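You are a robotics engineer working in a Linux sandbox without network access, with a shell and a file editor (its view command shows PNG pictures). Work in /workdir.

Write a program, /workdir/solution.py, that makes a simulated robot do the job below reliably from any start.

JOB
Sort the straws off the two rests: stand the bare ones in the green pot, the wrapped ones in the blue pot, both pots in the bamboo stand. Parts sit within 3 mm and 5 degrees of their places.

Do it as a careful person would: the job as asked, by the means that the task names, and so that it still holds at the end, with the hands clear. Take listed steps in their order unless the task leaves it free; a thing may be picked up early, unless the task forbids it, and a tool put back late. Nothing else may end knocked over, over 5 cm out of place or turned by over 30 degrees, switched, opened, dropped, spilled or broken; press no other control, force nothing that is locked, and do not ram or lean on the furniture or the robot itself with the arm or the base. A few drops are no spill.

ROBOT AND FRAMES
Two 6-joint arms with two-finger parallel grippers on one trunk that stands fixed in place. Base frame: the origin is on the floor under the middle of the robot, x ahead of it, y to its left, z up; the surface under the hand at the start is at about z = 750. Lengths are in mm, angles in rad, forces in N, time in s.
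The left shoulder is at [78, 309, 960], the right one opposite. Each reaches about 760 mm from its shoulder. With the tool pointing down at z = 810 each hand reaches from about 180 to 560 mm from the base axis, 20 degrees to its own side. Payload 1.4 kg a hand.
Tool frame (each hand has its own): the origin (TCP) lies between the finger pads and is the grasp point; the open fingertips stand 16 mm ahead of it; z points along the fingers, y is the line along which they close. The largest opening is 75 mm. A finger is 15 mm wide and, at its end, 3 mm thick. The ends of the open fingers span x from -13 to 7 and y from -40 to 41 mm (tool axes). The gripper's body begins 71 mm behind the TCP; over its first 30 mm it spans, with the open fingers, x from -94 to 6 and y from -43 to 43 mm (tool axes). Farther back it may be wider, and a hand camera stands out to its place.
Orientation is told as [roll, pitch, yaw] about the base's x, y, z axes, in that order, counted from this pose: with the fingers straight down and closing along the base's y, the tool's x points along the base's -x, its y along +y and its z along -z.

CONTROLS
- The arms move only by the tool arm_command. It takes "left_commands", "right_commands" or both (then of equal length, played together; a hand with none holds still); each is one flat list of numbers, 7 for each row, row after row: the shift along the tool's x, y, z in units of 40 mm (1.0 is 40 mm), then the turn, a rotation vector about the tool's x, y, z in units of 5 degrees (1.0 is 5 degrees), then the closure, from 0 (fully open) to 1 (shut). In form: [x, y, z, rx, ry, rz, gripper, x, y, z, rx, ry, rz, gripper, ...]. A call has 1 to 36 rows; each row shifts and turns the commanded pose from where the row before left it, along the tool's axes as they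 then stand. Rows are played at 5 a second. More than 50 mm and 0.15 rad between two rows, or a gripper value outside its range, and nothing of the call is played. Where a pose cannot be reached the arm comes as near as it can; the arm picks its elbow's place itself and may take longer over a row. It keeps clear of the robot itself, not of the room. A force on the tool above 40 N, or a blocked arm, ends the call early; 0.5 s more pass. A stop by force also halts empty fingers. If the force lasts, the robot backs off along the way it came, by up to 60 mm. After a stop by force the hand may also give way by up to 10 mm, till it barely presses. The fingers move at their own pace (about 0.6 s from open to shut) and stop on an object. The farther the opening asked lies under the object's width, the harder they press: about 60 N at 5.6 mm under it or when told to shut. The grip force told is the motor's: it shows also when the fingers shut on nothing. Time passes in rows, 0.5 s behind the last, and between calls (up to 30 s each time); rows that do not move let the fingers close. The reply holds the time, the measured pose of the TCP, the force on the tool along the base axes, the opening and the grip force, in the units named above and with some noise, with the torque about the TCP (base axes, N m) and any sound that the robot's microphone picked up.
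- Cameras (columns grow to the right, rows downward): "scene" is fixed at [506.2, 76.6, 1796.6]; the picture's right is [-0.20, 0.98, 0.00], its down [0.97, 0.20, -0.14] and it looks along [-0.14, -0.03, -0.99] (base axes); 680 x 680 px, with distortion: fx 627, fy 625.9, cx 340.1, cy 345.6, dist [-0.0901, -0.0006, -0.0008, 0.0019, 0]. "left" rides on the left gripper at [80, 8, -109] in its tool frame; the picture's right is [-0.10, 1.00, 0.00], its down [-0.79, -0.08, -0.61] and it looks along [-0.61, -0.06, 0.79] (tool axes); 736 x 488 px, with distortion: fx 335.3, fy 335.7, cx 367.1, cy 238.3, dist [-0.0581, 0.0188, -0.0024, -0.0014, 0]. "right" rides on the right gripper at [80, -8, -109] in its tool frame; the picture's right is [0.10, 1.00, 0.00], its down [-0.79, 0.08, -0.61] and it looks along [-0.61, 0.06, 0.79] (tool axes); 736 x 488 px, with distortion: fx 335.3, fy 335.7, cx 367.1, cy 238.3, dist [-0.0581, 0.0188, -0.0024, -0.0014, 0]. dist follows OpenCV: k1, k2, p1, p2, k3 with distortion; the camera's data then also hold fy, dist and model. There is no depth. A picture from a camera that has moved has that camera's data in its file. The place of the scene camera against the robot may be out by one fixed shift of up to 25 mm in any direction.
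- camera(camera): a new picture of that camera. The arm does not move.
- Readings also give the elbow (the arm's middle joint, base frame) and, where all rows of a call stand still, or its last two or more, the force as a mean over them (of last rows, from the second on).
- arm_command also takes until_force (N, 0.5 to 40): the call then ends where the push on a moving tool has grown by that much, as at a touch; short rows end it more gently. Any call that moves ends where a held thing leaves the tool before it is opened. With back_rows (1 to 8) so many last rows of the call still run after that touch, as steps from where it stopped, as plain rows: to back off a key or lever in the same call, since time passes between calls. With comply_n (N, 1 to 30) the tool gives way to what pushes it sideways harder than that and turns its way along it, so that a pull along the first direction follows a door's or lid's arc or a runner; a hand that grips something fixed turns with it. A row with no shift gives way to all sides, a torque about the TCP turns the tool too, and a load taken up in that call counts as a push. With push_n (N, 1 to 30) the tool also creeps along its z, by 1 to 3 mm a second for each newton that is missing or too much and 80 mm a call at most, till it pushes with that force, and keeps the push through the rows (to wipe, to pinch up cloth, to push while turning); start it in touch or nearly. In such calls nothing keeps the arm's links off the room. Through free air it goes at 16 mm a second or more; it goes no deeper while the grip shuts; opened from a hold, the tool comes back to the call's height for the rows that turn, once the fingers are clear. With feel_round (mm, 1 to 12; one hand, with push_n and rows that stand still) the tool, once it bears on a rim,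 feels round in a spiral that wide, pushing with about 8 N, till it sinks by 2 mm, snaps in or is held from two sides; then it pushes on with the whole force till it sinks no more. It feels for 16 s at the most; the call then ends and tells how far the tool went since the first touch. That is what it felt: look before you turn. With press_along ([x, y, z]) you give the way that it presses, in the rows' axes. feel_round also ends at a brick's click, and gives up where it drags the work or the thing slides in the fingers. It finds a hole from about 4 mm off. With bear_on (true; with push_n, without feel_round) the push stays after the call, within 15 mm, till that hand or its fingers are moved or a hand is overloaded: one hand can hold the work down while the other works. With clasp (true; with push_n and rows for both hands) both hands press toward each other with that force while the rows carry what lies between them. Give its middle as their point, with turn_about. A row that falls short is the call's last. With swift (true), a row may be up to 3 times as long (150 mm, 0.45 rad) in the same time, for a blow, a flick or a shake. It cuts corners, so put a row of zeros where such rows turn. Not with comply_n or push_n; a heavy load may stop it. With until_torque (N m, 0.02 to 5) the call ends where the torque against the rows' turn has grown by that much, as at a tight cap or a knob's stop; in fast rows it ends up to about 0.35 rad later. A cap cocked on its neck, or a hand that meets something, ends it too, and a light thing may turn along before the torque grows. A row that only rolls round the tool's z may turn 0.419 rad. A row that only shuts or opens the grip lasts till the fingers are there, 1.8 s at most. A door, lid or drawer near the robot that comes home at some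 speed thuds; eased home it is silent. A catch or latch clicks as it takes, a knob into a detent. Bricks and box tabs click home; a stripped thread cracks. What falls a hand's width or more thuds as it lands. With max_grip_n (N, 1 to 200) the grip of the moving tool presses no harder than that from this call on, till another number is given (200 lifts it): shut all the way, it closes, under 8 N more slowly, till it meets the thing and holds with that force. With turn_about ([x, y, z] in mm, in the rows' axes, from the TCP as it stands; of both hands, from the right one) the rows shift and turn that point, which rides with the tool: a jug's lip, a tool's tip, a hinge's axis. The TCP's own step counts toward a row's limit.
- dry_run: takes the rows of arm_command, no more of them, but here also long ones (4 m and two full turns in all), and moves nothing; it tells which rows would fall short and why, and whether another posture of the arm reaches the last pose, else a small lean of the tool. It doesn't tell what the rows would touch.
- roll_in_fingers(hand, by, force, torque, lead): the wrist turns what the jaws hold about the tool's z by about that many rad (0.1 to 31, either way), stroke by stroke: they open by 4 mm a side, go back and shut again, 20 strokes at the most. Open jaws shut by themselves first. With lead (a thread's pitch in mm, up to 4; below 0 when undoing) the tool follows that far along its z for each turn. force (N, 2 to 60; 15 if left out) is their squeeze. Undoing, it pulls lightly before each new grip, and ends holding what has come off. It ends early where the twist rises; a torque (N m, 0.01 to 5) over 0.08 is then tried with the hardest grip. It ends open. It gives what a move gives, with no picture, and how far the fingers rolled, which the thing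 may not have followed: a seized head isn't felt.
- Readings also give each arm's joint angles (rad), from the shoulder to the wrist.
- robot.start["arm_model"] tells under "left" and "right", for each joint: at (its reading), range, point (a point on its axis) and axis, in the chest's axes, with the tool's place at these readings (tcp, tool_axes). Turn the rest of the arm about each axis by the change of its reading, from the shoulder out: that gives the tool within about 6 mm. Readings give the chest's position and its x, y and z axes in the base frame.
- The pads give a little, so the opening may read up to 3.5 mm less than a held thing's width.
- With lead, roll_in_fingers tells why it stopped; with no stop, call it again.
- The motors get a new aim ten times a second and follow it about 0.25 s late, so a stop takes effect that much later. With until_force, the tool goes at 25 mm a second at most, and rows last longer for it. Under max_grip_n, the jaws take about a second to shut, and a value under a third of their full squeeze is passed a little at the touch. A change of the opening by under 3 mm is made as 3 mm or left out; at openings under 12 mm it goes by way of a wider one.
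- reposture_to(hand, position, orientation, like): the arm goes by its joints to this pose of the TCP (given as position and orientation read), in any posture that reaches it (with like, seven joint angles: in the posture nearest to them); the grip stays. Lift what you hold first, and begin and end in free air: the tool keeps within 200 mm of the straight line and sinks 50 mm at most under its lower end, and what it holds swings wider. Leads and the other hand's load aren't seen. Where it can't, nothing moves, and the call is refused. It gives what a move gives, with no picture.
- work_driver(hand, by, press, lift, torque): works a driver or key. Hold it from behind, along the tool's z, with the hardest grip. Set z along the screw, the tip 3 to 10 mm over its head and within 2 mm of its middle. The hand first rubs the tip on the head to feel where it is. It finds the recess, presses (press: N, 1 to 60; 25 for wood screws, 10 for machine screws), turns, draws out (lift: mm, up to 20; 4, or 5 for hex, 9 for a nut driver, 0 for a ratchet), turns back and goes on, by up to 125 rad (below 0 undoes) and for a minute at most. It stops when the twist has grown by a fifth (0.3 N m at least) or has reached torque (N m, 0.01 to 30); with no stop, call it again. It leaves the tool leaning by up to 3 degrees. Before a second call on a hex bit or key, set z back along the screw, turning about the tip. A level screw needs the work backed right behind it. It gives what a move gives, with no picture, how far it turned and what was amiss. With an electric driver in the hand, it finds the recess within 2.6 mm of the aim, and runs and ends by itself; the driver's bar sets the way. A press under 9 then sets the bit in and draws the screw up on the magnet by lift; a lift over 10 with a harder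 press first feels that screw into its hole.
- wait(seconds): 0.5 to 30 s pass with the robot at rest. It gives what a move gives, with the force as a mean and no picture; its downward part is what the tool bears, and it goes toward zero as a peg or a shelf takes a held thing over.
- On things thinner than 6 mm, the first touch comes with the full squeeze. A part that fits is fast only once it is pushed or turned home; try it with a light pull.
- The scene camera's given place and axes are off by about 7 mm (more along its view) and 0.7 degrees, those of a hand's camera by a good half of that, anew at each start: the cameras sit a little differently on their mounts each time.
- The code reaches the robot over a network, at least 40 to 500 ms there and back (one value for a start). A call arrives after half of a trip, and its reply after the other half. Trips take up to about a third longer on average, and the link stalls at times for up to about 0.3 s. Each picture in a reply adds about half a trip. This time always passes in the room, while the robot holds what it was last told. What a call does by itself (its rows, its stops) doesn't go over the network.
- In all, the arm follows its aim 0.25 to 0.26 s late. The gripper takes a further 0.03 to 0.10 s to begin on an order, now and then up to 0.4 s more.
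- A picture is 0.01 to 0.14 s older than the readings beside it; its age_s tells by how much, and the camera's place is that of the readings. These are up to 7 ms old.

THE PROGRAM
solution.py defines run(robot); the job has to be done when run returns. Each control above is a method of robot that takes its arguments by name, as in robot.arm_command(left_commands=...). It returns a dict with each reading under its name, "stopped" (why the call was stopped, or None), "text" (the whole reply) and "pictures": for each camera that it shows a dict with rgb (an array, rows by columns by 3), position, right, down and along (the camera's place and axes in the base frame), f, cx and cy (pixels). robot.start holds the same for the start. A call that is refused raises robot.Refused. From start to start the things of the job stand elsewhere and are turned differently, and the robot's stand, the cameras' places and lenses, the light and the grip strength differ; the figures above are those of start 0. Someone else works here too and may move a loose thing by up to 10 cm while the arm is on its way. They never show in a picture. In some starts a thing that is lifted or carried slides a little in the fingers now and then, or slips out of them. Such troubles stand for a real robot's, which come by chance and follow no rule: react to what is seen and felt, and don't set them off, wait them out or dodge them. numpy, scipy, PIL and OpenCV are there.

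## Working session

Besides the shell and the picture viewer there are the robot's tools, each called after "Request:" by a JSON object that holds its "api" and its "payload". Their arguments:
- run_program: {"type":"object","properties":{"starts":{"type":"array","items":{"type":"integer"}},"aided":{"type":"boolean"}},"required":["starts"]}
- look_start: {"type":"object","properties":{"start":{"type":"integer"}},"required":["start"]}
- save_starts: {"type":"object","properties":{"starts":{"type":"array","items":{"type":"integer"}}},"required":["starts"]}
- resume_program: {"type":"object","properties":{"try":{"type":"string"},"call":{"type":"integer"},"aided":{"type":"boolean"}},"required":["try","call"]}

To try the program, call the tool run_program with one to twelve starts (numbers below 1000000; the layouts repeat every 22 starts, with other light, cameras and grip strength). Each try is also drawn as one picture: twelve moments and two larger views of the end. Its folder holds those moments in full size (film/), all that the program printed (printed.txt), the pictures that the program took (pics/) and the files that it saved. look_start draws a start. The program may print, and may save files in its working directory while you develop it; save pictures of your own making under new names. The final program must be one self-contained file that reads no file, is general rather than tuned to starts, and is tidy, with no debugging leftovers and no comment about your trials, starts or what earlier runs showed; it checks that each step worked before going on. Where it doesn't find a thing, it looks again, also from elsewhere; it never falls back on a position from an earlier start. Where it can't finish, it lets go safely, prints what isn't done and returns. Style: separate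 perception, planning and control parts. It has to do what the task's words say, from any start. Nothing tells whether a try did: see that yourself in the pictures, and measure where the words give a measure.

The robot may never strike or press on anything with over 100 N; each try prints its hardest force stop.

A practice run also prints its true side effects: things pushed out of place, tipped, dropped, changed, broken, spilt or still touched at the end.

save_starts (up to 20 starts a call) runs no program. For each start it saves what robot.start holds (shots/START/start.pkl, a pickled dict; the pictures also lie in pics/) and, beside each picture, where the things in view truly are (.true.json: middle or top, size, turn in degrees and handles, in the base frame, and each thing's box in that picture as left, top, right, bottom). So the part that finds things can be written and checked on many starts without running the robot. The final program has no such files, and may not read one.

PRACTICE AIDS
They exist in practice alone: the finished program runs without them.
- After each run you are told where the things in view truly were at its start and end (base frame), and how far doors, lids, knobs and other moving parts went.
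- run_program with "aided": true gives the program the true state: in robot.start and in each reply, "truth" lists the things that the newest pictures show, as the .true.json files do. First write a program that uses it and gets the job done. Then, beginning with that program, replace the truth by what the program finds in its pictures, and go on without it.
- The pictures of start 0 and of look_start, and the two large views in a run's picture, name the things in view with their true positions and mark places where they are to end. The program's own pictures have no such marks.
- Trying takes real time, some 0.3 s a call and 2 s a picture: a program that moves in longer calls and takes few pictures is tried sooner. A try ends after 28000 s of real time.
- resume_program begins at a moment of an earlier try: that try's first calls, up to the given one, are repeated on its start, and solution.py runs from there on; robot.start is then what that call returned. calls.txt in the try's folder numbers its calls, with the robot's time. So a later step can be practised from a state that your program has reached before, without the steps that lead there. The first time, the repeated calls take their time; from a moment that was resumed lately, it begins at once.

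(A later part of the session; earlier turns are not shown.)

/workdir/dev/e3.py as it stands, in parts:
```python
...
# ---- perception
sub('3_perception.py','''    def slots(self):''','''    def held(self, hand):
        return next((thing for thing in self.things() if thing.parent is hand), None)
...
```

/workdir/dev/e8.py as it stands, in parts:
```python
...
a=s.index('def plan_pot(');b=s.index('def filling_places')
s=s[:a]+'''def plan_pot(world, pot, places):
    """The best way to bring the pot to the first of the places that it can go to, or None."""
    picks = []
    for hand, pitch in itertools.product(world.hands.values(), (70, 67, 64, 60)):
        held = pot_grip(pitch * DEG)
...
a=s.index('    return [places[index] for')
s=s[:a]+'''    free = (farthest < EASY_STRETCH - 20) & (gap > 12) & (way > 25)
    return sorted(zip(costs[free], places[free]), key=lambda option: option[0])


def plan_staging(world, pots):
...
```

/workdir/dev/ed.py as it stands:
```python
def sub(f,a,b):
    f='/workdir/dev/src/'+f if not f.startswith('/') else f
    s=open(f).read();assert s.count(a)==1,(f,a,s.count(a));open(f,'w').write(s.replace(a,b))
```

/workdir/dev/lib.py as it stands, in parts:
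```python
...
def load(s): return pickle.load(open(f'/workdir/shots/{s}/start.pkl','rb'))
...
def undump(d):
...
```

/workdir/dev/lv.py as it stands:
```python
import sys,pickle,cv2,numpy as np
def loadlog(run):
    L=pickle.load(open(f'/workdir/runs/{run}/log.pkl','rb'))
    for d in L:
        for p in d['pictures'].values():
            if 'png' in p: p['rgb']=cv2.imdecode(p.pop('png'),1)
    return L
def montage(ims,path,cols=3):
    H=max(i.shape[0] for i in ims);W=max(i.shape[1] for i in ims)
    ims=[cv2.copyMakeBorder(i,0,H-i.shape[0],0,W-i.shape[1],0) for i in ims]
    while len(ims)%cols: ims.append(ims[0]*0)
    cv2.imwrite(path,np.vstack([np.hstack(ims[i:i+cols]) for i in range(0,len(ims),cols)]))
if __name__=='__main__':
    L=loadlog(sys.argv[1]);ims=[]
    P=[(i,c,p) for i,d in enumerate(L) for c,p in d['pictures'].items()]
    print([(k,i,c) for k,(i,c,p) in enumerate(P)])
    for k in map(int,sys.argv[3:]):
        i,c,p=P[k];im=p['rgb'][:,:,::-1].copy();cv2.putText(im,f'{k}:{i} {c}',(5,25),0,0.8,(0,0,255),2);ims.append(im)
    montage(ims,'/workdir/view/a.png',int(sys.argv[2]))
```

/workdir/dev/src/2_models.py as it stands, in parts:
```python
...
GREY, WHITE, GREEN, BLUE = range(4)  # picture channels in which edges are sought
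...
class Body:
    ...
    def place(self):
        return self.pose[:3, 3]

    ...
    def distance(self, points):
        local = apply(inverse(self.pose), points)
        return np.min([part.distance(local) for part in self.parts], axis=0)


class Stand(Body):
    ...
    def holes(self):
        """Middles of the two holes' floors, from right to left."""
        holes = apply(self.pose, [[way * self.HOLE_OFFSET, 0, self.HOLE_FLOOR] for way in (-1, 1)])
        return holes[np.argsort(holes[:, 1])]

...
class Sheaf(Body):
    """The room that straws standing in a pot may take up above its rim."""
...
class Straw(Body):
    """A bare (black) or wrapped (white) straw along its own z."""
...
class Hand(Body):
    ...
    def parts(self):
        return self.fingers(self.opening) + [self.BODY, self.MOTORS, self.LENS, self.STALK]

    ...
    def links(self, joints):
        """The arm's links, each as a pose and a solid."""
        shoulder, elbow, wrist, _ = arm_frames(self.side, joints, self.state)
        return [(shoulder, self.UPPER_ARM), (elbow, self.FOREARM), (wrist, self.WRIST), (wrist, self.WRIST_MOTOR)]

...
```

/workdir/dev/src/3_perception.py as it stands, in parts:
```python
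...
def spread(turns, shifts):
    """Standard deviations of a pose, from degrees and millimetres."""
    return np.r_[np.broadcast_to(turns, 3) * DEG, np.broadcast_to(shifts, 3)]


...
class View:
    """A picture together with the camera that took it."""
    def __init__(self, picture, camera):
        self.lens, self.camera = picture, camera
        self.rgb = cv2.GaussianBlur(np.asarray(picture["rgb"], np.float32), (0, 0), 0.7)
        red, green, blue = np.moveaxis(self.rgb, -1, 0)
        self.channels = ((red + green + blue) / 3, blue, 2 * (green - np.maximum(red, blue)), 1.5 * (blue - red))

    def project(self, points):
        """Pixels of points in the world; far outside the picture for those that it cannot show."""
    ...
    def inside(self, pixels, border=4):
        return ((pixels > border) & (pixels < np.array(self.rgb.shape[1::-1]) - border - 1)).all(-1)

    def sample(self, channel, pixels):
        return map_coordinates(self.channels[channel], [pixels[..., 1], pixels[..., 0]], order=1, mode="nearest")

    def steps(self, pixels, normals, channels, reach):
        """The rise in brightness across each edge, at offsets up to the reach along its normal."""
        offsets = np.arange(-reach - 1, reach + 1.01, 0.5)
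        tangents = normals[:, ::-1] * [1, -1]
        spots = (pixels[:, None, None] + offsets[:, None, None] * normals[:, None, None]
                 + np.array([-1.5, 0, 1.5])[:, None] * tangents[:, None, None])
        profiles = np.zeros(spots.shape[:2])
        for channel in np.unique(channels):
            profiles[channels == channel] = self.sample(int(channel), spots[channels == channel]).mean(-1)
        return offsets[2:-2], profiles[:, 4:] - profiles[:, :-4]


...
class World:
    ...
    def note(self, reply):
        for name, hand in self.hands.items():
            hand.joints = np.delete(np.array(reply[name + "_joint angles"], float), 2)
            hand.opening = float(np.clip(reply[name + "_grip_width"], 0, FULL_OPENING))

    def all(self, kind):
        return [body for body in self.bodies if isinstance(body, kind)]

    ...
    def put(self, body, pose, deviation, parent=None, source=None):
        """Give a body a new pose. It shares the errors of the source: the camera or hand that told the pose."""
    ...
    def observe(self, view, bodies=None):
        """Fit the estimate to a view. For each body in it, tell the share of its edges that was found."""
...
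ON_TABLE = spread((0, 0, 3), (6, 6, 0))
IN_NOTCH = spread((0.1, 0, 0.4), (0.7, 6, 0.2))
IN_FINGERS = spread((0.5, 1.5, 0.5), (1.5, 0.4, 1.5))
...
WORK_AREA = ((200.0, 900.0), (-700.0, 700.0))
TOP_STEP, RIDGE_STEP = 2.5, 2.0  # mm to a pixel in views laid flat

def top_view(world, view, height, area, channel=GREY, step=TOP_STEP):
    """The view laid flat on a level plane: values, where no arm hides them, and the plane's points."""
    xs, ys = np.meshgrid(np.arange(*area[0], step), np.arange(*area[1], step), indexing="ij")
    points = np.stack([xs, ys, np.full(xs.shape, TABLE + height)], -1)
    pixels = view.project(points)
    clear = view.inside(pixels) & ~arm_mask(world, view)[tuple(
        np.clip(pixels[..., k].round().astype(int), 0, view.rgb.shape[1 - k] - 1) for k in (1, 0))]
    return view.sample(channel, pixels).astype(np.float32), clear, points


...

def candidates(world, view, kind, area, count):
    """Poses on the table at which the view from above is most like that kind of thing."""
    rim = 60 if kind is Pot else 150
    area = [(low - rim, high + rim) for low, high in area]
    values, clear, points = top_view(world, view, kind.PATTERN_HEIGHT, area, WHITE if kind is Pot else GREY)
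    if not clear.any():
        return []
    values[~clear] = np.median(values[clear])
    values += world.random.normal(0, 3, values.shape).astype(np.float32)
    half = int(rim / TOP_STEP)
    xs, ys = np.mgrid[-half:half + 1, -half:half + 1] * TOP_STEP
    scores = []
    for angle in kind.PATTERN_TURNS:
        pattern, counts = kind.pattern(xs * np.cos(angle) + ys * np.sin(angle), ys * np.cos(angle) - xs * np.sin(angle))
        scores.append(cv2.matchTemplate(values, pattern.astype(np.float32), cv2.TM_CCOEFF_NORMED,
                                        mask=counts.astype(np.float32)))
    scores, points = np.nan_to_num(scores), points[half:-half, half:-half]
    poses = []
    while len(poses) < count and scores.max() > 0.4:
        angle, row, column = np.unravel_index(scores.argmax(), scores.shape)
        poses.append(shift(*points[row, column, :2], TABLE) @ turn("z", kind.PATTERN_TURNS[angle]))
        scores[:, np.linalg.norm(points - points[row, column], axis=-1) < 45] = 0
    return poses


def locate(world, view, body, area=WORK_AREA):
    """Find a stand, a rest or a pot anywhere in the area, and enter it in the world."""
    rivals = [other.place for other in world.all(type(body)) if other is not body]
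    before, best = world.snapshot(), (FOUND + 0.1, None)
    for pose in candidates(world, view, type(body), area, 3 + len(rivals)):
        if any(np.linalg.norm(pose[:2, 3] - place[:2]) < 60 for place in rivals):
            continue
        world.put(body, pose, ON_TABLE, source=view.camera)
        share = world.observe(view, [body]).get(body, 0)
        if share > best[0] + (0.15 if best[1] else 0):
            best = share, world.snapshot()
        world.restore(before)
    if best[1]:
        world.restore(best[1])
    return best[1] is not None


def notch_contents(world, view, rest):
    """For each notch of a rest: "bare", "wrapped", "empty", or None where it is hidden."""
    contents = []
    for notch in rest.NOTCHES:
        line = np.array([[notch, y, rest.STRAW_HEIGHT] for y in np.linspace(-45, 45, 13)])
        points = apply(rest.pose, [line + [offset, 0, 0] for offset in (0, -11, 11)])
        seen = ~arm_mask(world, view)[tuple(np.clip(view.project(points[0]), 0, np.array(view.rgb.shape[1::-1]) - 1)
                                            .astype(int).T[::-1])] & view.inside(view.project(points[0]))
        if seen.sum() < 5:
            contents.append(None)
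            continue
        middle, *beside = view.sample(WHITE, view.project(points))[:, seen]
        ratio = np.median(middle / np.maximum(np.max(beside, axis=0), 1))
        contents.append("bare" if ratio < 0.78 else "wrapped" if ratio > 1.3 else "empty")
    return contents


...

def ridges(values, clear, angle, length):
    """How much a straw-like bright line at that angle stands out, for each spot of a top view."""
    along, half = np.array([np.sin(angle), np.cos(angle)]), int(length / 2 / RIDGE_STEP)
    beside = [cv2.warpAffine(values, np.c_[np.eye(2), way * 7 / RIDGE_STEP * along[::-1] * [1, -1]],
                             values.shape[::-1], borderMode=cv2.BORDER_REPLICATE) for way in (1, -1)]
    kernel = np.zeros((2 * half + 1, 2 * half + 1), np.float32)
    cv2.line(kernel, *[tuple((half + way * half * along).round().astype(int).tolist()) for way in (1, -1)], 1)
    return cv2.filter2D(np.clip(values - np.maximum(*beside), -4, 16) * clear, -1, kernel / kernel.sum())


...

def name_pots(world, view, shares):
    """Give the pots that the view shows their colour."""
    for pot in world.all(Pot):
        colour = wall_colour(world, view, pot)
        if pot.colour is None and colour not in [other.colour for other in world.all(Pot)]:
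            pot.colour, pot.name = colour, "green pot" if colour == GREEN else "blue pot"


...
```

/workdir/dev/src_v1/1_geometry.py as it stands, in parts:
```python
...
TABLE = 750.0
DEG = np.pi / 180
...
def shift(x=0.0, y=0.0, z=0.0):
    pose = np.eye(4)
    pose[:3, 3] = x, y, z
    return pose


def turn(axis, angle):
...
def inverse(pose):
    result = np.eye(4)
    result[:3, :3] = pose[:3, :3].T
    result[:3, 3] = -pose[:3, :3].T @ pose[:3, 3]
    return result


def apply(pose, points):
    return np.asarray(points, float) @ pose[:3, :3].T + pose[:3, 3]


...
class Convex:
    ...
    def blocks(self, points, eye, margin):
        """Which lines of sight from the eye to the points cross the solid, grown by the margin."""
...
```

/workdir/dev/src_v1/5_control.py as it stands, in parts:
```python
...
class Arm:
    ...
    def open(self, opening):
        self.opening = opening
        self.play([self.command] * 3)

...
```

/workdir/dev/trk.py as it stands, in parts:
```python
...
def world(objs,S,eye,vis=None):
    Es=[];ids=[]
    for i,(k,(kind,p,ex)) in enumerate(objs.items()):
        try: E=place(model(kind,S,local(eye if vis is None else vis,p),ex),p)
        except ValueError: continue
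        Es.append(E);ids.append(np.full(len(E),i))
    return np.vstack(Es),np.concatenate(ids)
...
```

```bash
cd /workdir/dev; cat > e.py <<'E'
from ed import sub
f='3_perception.py'
sub(f,"1.5 * (blue - red))","1.5 * blue - 2 * red)")
s=open('src/'+f).read()
def cut(s,a,b,new):
    i=s.index(a);j=s.index(b,i);return s[:i]+new+s[j:]
s=cut(s,'def top_view','def candidates','''def top_view(view, hidden, height, area, channel=GREY, step=TOP_STEP):
    """The view laid flat on a level plane: values, where they are not hidden, and the plane's points."""
    xs, ys = np.meshgrid(np.arange(*area[0], step), np.arange(*area[1], step), indexing="ij")
    points = np.stack([xs, ys, np.full(xs.shape, TABLE + height)], -1)
    return view.sample(channel, view.project(points)).astype(np.float32), view.shows(points, hidden), points


def cover(world, view, things=()):
    """The pixels that the arms and the given things cover."""
    solids = [(thing.pose, part) for thing in things for part in thing.parts]
    for hand in world.hands.values():
        own = view.camera.parent is hand
        solids += [(hand.pose, part) for part in (hand.parts[:-3] if own else hand.parts)]
        solids += [] if own else hand.links(hand.joints)
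    mask, back = np.zeros(view.rgb.shape[:2], np.uint8), inverse(view.camera.pose)
    for pose, part in solids:
        corners = apply(back @ pose, part.corners)
        if corners[:, 2].min() > 5:
            pixels = corners[:, :2] / corners[:, 2:] * view.lens["f"] + [view.lens["cx"], view.lens["cy"]]
            exact = view.project(apply(pose, part.corners))
            pixels = np.where(exact > -1e3, exact, pixels)
            cv2.fillConvexPoly(mask, cv2.convexHull(pixels.round().astype(np.int32)), 1)
    return cv2.dilate(mask, np.ones((5, 5), np.uint8)) > 0


def clutter(world):
    """The things that hide the table, or that could be taken for a stray straw."""
    return world.all((Pot, Straw)) + [Sheaf(pot) for pot in world.all(Pot) if pot.straws]


def ground_height(world, point):
    """The height of what a pot would stand on at that point."""
    for stand in world.all(Stand):
        if np.linalg.norm((stand.holes() - point)[:, :2], axis=1).min() < 14:
            return TABLE + stand.HOLE_FLOOR
        if stand.distance(np.array([[*point[:2], TABLE + 10]]))[0] < 0:
            return TABLE + stand.HEIGHT
    return TABLE


''')
s=s.replace("top_view(world, view, kind.PATTERN_HEIGHT, area,","top_view(view, cover(world, view), kind.PATTERN_HEIGHT, area,")
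s=s.replace('''    def steps(self, pixels''','''    def shows(self, points, hidden):
        """Which points fall in the picture, on pixels that are not hidden."""
        pixels = self.project(points)
        columns, rows = np.moveaxis(np.clip(pixels, 0, np.array(hidden.shape[::-1]) - 1).round().astype(int), -1, 0)
        return self.inside(pixels) & ~hidden[rows, columns]

    def steps(self, pixels''')
s=cut(s,'        seen = ~arm_mask','        if seen.sum()','        seen = view.shows(points[0], hidden)\n')
s=s.replace('''    contents = []
    for notch''','''    contents, hidden = [], cover(world, view, [thing for thing in clutter(world) if thing.parent is not rest])
    for notch''')
s=s.replace('''        world.put(body, pose, ON_TABLE, source=view.camera)
''','''        height = ground_height(world, pose[:3, 3]) if isinstance(body, Pot) else TABLE
        world.put(body, shift(z=height - TABLE) @ pose, ON_TABLE if height == TABLE else ON_STAND, source=view.camera)
''')
s=s.replace('''IN_NOTCH =''','''ON_STAND = spread((2, 2, 0), (6, 6, 1))
IN_NOTCH =''')
s=cut(s,'def ridges','def name_pots','''def ridges(values, clear, angle, straw):
    """How much a line like that straw stands out at that angle, for each spot of a top view."""
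    along, half = np.array([np.sin(angle), np.cos(angle)]), int(straw.half / RIDGE_STEP)
    beside = [cv2.warpAffine(values, np.c_[np.eye(2), way * 7 / RIDGE_STEP * along[::-1] * [1, -1]],
                             values.shape[::-1], borderMode=cv2.BORDER_REPLICATE) for way in (1, -1)]
    if straw.wrapped:
        contrast = (values - np.maximum(*beside)) / 2
    else:  # a shadow on a bright ground is not dark enough
        contrast = np.minimum(*beside) - values - 0.5 * np.maximum(values - 60, 0)
    kernel = np.zeros((2 * half + 1, 2 * half + 1), np.float32)
    cv2.line(kernel, *[tuple((half + way * half * along).round().astype(int).tolist()) for way in (1, -1)], 1)
    return cv2.filter2D(np.clip(contrast, -4, 16) * clear, -1, kernel / kernel.sum())


class Baseline:
    """The scene camera's picture of the table without stray straws, as far as it has been seen."""

    def __init__(self, view, hidden):
        self.view, self.hidden = view, hidden

    def extend(self, view, hidden):
        rgb = np.where(hidden[..., None], self.view.lens["rgb"], view.lens["rgb"])
        self.view, self.hidden = View(dict(view.lens, rgb=rgb), view.camera), self.hidden & hidden

    def strays(self, world, view, wrapped):
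        """The likeliest straws of one kind that the view shows and the baseline does not, with a score each."""
        model, height = Straw(wrapped, None), 5.0
        values, clear, points = top_view(view, cover(world, view, clutter(world)), height, WORK_AREA, model.channel, RIDGE_STEP)
        before, known, _ = top_view(self.view, self.hidden, height, WORK_AREA, model.channel, RIDGE_STEP)
        for rest in world.all(Rest):
            back = inverse(rest.pose)
            known |= rest.parts[0].distance(apply(back, points)) < -0.5
            for rib in rest.parts[1:]:
                clear &= ~rib.blocks(apply(back, points), apply(back, view.camera.place), 3)
        angles = np.arange(0, 180, 2.5) * DEG
        scores = np.array([ridges(values, clear & known, angle, model)
                           - cv2.dilate(ridges(before, clear & known & ~self.masked(points), angle, model), np.ones((3, 3))).clip(0)
                           for angle in angles])
        for _ in range(3):
            angle, row, column = np.unravel_index(scores.argmax(), scores.shape)
            pose = shift(*points[row, column]) @ turn("z", angles[angle]) @ turn("y", np.pi / 2)
            yield scores.max(), Straw(wrapped, pose)
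            local = apply(inverse(pose), points)
            scores[:, (np.hypot(local[..., 0], local[..., 1]) < 12) & (abs(local[..., 2]) < 2 * model.half)] = 0


''')
s=s.replace('''        before, known, _ = top_view(self.view, self.hidden, height, WORK_AREA, model.channel, RIDGE_STEP)
        for rest in world.all(Rest):
            back = inverse(rest.pose)
            known |= rest.parts[0].distance(apply(back, points)) < -0.5
''','''        before, seen, _ = top_view(self.view, self.hidden, height, WORK_AREA, model.channel, RIDGE_STEP)
        plain = np.zeros_like(seen)
        for rest in world.all(Rest):
            back = inverse(rest.pose)
            plain |= rest.parts[0].distance(apply(back, points)) < 0
''').replace('''ridges(values, clear & known, angle, model)''','ridges(values, clear & (seen | plain), angle, model)').replace('clear & known & ~self.masked(points)','clear & seen & ~plain')
open('src/'+f,'w').write(s)
E
python e.py; cat > t12.py <<'E'
from t10b import *
for run in ('008_start1','008_start11'):
    L=loadlog(run);sc=[i for i in range(len(L)) if 'scene' in L[i]['pictures']]
    w0=fix(undump(L[36]['world']));w0.note(L[0]);v0=View(L[0]['pictures']['scene'],w0.cameras['scene'])
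    B=Baseline(v0,cover(w0,v0,clutter(w0)));w0.note(L[sc[1]-2]);w0.note(L[sc[1]-1]) if 'left_position' in L[sc[1]-1] else 0
    w1=undump(L[sc[1]]['world'])
    for k in w0.hands: w0.hands[k].joints=w1.hands[k].joints
    v1=view(L,sc[1],w0);B.extend(v1,cover(w0,v1,clutter(w0)))
    print(run,sc)
    for i in (sc[2:8] if run=='008_start1' else sc[2:4]+sc[18::4]):
        w=fix(undump(L[i]['world']));v=view(L,i,w);w.observe(v);B.view.camera=w.cameras['scene']
        t0=time.time()
        print(i,[[('%.1f'%s,t.place[:2].round()) for s,t in B.strays(w,v,k)] for k in (0,1)],'%.1fs'%(time.time()-t0))
        print('     lying:',[(t['name'][:4],t['centre']) for t in L[i]['truth'] if 'straw' in t['name'] and 60<t['tilt']<120 and t['centre'][2]!=772 and t['centre'][2]!=771])
    del L
E
cat > t10b.py <<'E'
from t9 import *
def fix(w):
    for b in w.all(Straw): b.slack=0.6 if b.wrapped else 0.3;b.contrast=25 if b.wrapped else 8
    return w
def view(L,i,w):
    c,p=next(iter(L[i]['pictures'].items()));return View(p,w.cameras[c])
E
python t12.py
```

```text
008_start1 [0, 15, 137, 223, 250, 357, 400, 443, 487, 534, 586, 605, 608, 617, 620, 634, 637, 678, 681, 700, 719, 738, 757, 776, 795, 814, 833, 852, 871, 890, 909, 928, 947]
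137 [[('0.8', array([ 510., -456.])), ('0.7', array([ 472., -260.])), ('0.4', array([ 834., -280.]))], [('5.7', array([504., 218.])), ('5.0', array([ 570., -348.])), ('1.9', array([454., 220.]))]] 4.4s
     lying: []
223 [[('1.6', array([ 504., -460.])), ('1.1', array([634.,  -8.])), ('1.1', array([658., -22.]))], [('7.4', array([ 572., -352.])), ('6.3', array([504., 216.])), ('2.7', array([ 420., -402.]))]] 4.3s
     lying: []
250 [[('1.4', array([ 504., -460.])), ('0.8', array([582., 130.])), ('0.7', array([ 602., -228.]))], [('7.6', array([504., 218.])), ('7.4', array([ 572., -354.])), ('2.7', array([ 420., -402.]))]] 4.2s
     lying: []
357 [[('1.5', array([ 504., -460.])), ('0.9', array([460., -30.])), ('0.6', array([ 600., -228.]))], [('7.6', array([502., 218.])), ('7.5', array([ 570., -348.])), ('2.6', array([ 420., -404.]))]] 4.7s
     lying: []
400 [[('1.4', array([ 518., -454.])), ('0.7', array([524.,  90.])), ('0.6', array([ 434., -256.]))], [('7.5', array([ 572., -354.])), ('5.2', array([502., 238.])), ('2.6', array([ 420., -402.]))]] 4.5s
     lying: []
443 [[('1.3', array([ 486., -462.])), ('0.7', array([ 414., -248.])), ('0.6', array([666., -18.]))], [('7.6', array([ 572., -352.])), ('6.1', array([502., 222.])), ('2.7', array([ 420., -400.]))]] 4.6s
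     lying: []
008_start11 [0, 15, 152, 168, 184, 200, 216, 232, 248, 264, 280, 296, 312, 328, 344, 360, 407, 410, 429, 448, 467, 486, 505, 524, 543, 562, 581, 600, 619, 638, 657, 676, 708, 711, 730, 749, 768, 787, 806, 825, 844, 863, 882, 901, 920, 939, 958, 980, 983, 1002, 1021, 1040, 1059, 1078, 1097, 1116, 1135, 1154, 1173, 1192, 1211, 1230, 1303, 1322]
152 [[('0.4', array([614., 578.])), ('0.4', array([726., 176.])), ('0.3', array([286., -14.]))], [('3.6', array([434., 240.])), ('2.5', array([ 486., -264.])), ('1.9', array([542., 240.]))]] 4.6s
     lying: [('bare', [238.0, -543.0, 1020.0])]
168 [[('0.4', array([600., 578.])), ('0.3', array([880., 180.])), ('0.3', array([ 882., -688.]))], [('3.5', array([434., 240.])), ('2.4', array([ 484., -262.])), ('2.1', array([542., 244.]))]] 4.6s
     lying: [('bare', [237.0, -543.0, 1020.0])]
429 [[('8.0', array([ 278., -298.])), ('6.6', array([748., -60.])), ('2.5', array([ 556., -140.]))], [('4.5', array([ 668., -104.])), ('3.7', array([434., 240.])), ('2.8', array([648., -50.]))]] 4.4s
     lying: [('bare', [686.0, -95.0, 761.0]), ('bare', [686.0, -82.0, 760.0]), ('bare', [690.0, -105.0, 761.0]), ('bare', [247.0, -557.0, 3.0]), ('bare', [757.0, -59.0, 762.0])]
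505 [[('8.0', array([ 278., -298.])), ('6.6', array([748., -60.])), ('2.2', array([ 556., -140.]))], [('4.4', array([636., -54.])), ('3.6', array([434., 240.])), ('2.7', array([ 714., -202.]))]] 4.8s
     lying: [('bare', [686.0, -95.0, 761.0]), ('bare', [686.0, -82.0, 760.0]), ('bare', [690.0, -105.0, 761.0]), ('bare', [247.0, -557.0, 3.0]), ('bare', [757.0, -59.0, 762.0])]
581 [[('8.0', array([ 278., -298.])), ('6.6', array([748., -62.])), ('2.3', array([746., -46.]))], [('4.4', array([ 668., -104.])), ('3.6', array([434., 240.])), ('2.8', array([ 720., -208.]))]] 4.4s
     lying: [('bare', [686.0, -95.0, 761.0]), ('bare', [686.0, -82.0, 760.0]), ('bare', [690.0, -105.0, 761.0]), ('bare', [247.0, -557.0, 3.0]), ('bare', [757.0, -59.0, 762.0])]
657 [[('8.0', array([ 278., -298.])), ('6.6', array([748., -60.])), ('2.4', array([ 560., -138.]))], [('4.4', array([636., -54.])), ('3.7', array([434., 240.])), ('2.9', array([654., -56.]))]] 4.5s
     lying: [('bare', [686.0, -95.0, 761.0]), ('bare', [686.0, -82.0, 760.0]), ('bare', [690.0, -105.0, 761.0]), ('bare', [247.0, -557.0, 3.0]), ('bare', [757.0, -59.0, 762.0])]
730 [[('8.0', array([ 278., -298.])), ('6.5', array([746., -62.])), ('2.4', array([ 554., -142.]))], [('4.4', array([638., -58.])), ('4.3', array([ 484., -264.])), ('3.8', array([434., 240.]))]] 4.4s
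     lying: [('bare', [686.0, -95.0, 761.0]), ('bare', [686.0, -82.0, 760.0]), ('bare', [227.0, -534.0, 1021.0]), ('bare', [690.0, -105.0, 761.0]), ('bare', [247.0, -557.0, 3.0]), ('bare', [757.0, -59.0, 762.0])]
806 [[('8.0', array([ 278., -298.])), ('6.4', array([746., -62.])), ('2.2', array([ 558., -144.]))], [('4.4', array([ 668., -104.])), ('4.1', array([ 484., -264.])), ('3.8', array([434., 240.]))]] 4.2s
     lying: [('bare', [686.0, -95.0, 761.0]), ('bare', [686.0, -82.0, 760.0]), ('bare', [224.0, -532.0, 1019.0]), ('bare', [690.0, -105.0, 761.0]), ('bare', [247.0, -557.0, 3.0]), ('bare', [757.0, -59.0, 762.0])]
882 [[('8.0', array([ 278., -298.])), ('6.4', array([746., -62.])), ('2.6', array([ 560., -138.]))], [('4.4', array([ 668., -104.])), ('4.2', array([ 484., -264.])), ('3.9', array([434., 240.]))]] 4.5s
     lying: [('bare', [686.0, -95.0, 761.0]), ('bare', [686.0, -82.0, 760.0]), ('bare', [224.0, -531.0, 1015.0]), ('bare', [690.0, -105.0, 761.0]), ('bare', [247.0, -557.0, 3.0]), ('bare', [757.0, -59.0, 762.0])]
958 [[('8.0', array([ 278., -298.])), ('6.4', array([748., -60.])), ('2.2', array([ 554., -142.]))], [('4.3', array([ 668., -104.])), ('4.2', array([ 484., -264.])), ('3.8', array([434., 240.]))]] 4.2s
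     lying: [('bare', [686.0, -95.0, 761.0]), ('bare', [686.0, -82.0, 760.0]), ('bare', [226.0, -530.0, 1025.0]), ('bare', [690.0, -105.0, 761.0]), ('bare', [247.0, -557.0, 3.0]), ('bare', [757.0, -59.0, 762.0])]
1021 [[('7.2', array([ 282., -306.])), ('6.8', array([ 252., -358.])), ('6.5', array([748., -60.]))], [('4.3', array([ 668., -104.])), ('4.2', array([ 484., -264.])), ('3.9', array([434., 240.]))]] 4.6s
     lying: [('bare', [686.0, -95.0, 761.0]), ('bare', [686.0, -82.0, 760.0]), ('bare', [190.0, -567.0, 8.0]), ('bare', [690.0, -105.0, 761.0]), ('bare', [246.0, -557.0, 3.0]), ('bare', [757.0, -59.0, 762.0])]
1097 [[('7.3', array([ 282., -306.])), ('6.8', array([ 252., -358.])), ('6.5', array([748., -60.]))], [('4.5', array([636., -54.])), ('4.2', array([ 484., -264.])), ('3.8', array([434., 240.]))]] 4.6s
     lying: [('bare', [686.0, -95.0, 761.0]), ('bare', [686.0, -82.0, 760.0]), ('bare', [190.0, -567.0, 8.0]), ('bare', [690.0, -105.0, 761.0]), ('bare', [246.0, -557.0, 3.0]), ('bare', [757.0, -59.0, 762.0])]
1173 [[('7.3', array([ 282., -306.])), ('6.8', array([ 252., -358.])), ('6.4', array([748., -60.]))], [('4.4', array([636., -54.])), ('4.2', array([ 484., -264.])), ('4.0', array([434., 248.]))]] 4.7s
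     lying: [('bare', [686.0, -95.0, 761.0]), ('bare', [686.0, -82.0, 760.0]), ('bare', [190.0, -567.0, 8.0]), ('bare', [690.0, -105.0, 761.0]), ('bare', [246.0, -557.0, 3.0]), ('bare', [757.0, -59.0, 762.0])]
1303 [[('7.2', array([ 282., -304.])), ('6.7', array([ 252., -360.])), ('6.5', array([748., -58.]))], [('9.5', array([ 560., -292.])), ('4.8', array([ 486., -242.])), ('4.4', array([636., -52.]))]] 4.9s
     lying: [('bare', [686.0, -95.0, 761.0]), ('bare', [686.0, -82.0, 760.0]), ('bare', [190.0, -567.0, 8.0]), ('bare', [690.0, -105.0, 761.0]), ('bare', [246.0, -557.0, 3.0]), ('bare', [757.0, -59.0, 762.0])]
```

```bash
cd /workdir/dev; grep -v "hardest press\|stops so far\|stray \|cands" ../runs/008_start11/dev.txt | cut -c1-200 | grep -n "" | sed -n '/TROUBLE 343/,/TROUBLE 44/p' | head -50; ls ../shots | wc -l; cat > t7.py <<'E'
from lib import *
import os
S=sorted(map(int,os.listdir('/workdir/shots')))
print(S)
montage([cv2.resize(load(s)['pictures']['scene']['rgb'][:,:,::-1],(270,270),interpolation=cv2.INTER_AREA) for s in S[:42]],'/workdir/view/a.png',7)
E
python t7.py
```

```text
102:TROUBLE 343 there is no notch for the bare straw
103:RECOVER 343
104:STOCK 343
105:  stock 8 {False: 0, True: 0}
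106:TROUBLE 359 there is no notch for the bare straw
107:RECOVER 359
108:STOCK 359
109:  stock 8 {False: 0, True: 0}
110:TROUBLE 375 there is no notch for the bare straw
111:POT 375 green pot right [491.2 -94.6 758. ]
112:   # 377 None ['heard: thud']
113:  378 right green_pot=1.00 *bare_straw=0.06 lean 19.6 true-est [ 68.8  47.8 -67. ] tilt 13/45.7 true-est [ 4.5  3.  -0.6] tilt 0/0.1
114:  380 right green_pot=1.00 *bare_straw=0.03 lean 19.6 true-est [49.3 41.4 21.2] tilt 13/45.8 true-est [ 4.4  3.  -0.6] tilt 0/0.1
115:  shut 384 65.0 3.5
116:  388 right *bare_straw=0.00 *green_pot=0.82 lean 19.6 true-est [15.5 18.2 19.1] tilt 21/45.6 true-est [-2.  -0.9  2.9] tilt 1/1.0
117:  389 left stand=0.99 *bare_straw=0.09 *green_pot=0.36 lean 19.6 true-est [14.5 18.3 19.1] tilt 21/45.6 true-est [-1.9 -0.9  2.9] tilt 1/1.0
118:  395 right *bare_straw=0.00 *green_pot=0.91 lean 19.6 true-est [15.9 18.1 18.2] tilt 21/46.7 true-est [-1.7 -0.4  2.5] tilt 1/0.7
119:  396 left stand=0.98 *bare_straw=0.10 *green_pot=0.37 lean 19.6 true-est [16.  18.1 18.2] tilt 21/46.7 true-est [-1.7 -0.4  2.5] tilt 1/0.7
120:  399 right *bare_straw=0.06 *green_pot=0.45 lean 19.6 true-est [13.  17.6 18.1] tilt 22/43.8 true-est [-3.7 -1.5  4.3] tilt 3/0.7
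121:  400 left stand=0.94 *bare_straw=0.10 *green_pot=0.17 lean 19.6 true-est [13.  17.6 18.1] tilt 22/43.8 true-est [-3.7 -1.5  4.3] tilt 3/0.7
122:TROUBLE 407 the green pot is not where it was
123:RECOVER 407
124:STOCK 407
125:TROUBLE 428 the green pot cannot be found
126:RECOVER 428
127:STOCK 428
128:TROUBLE 447 the green pot cannot be found
40
[0, 1, 2, 3, 4, 5, 6, 7, 8, 9, 10, 11, 12, 13, 14, 15, 16, 17, 18, 19, 20, 21, 22, 23, 24, 25, 26, 27, 28, 29, 30, 31, 32, 33, 34, 35, 36, 37, 38, 39]
```

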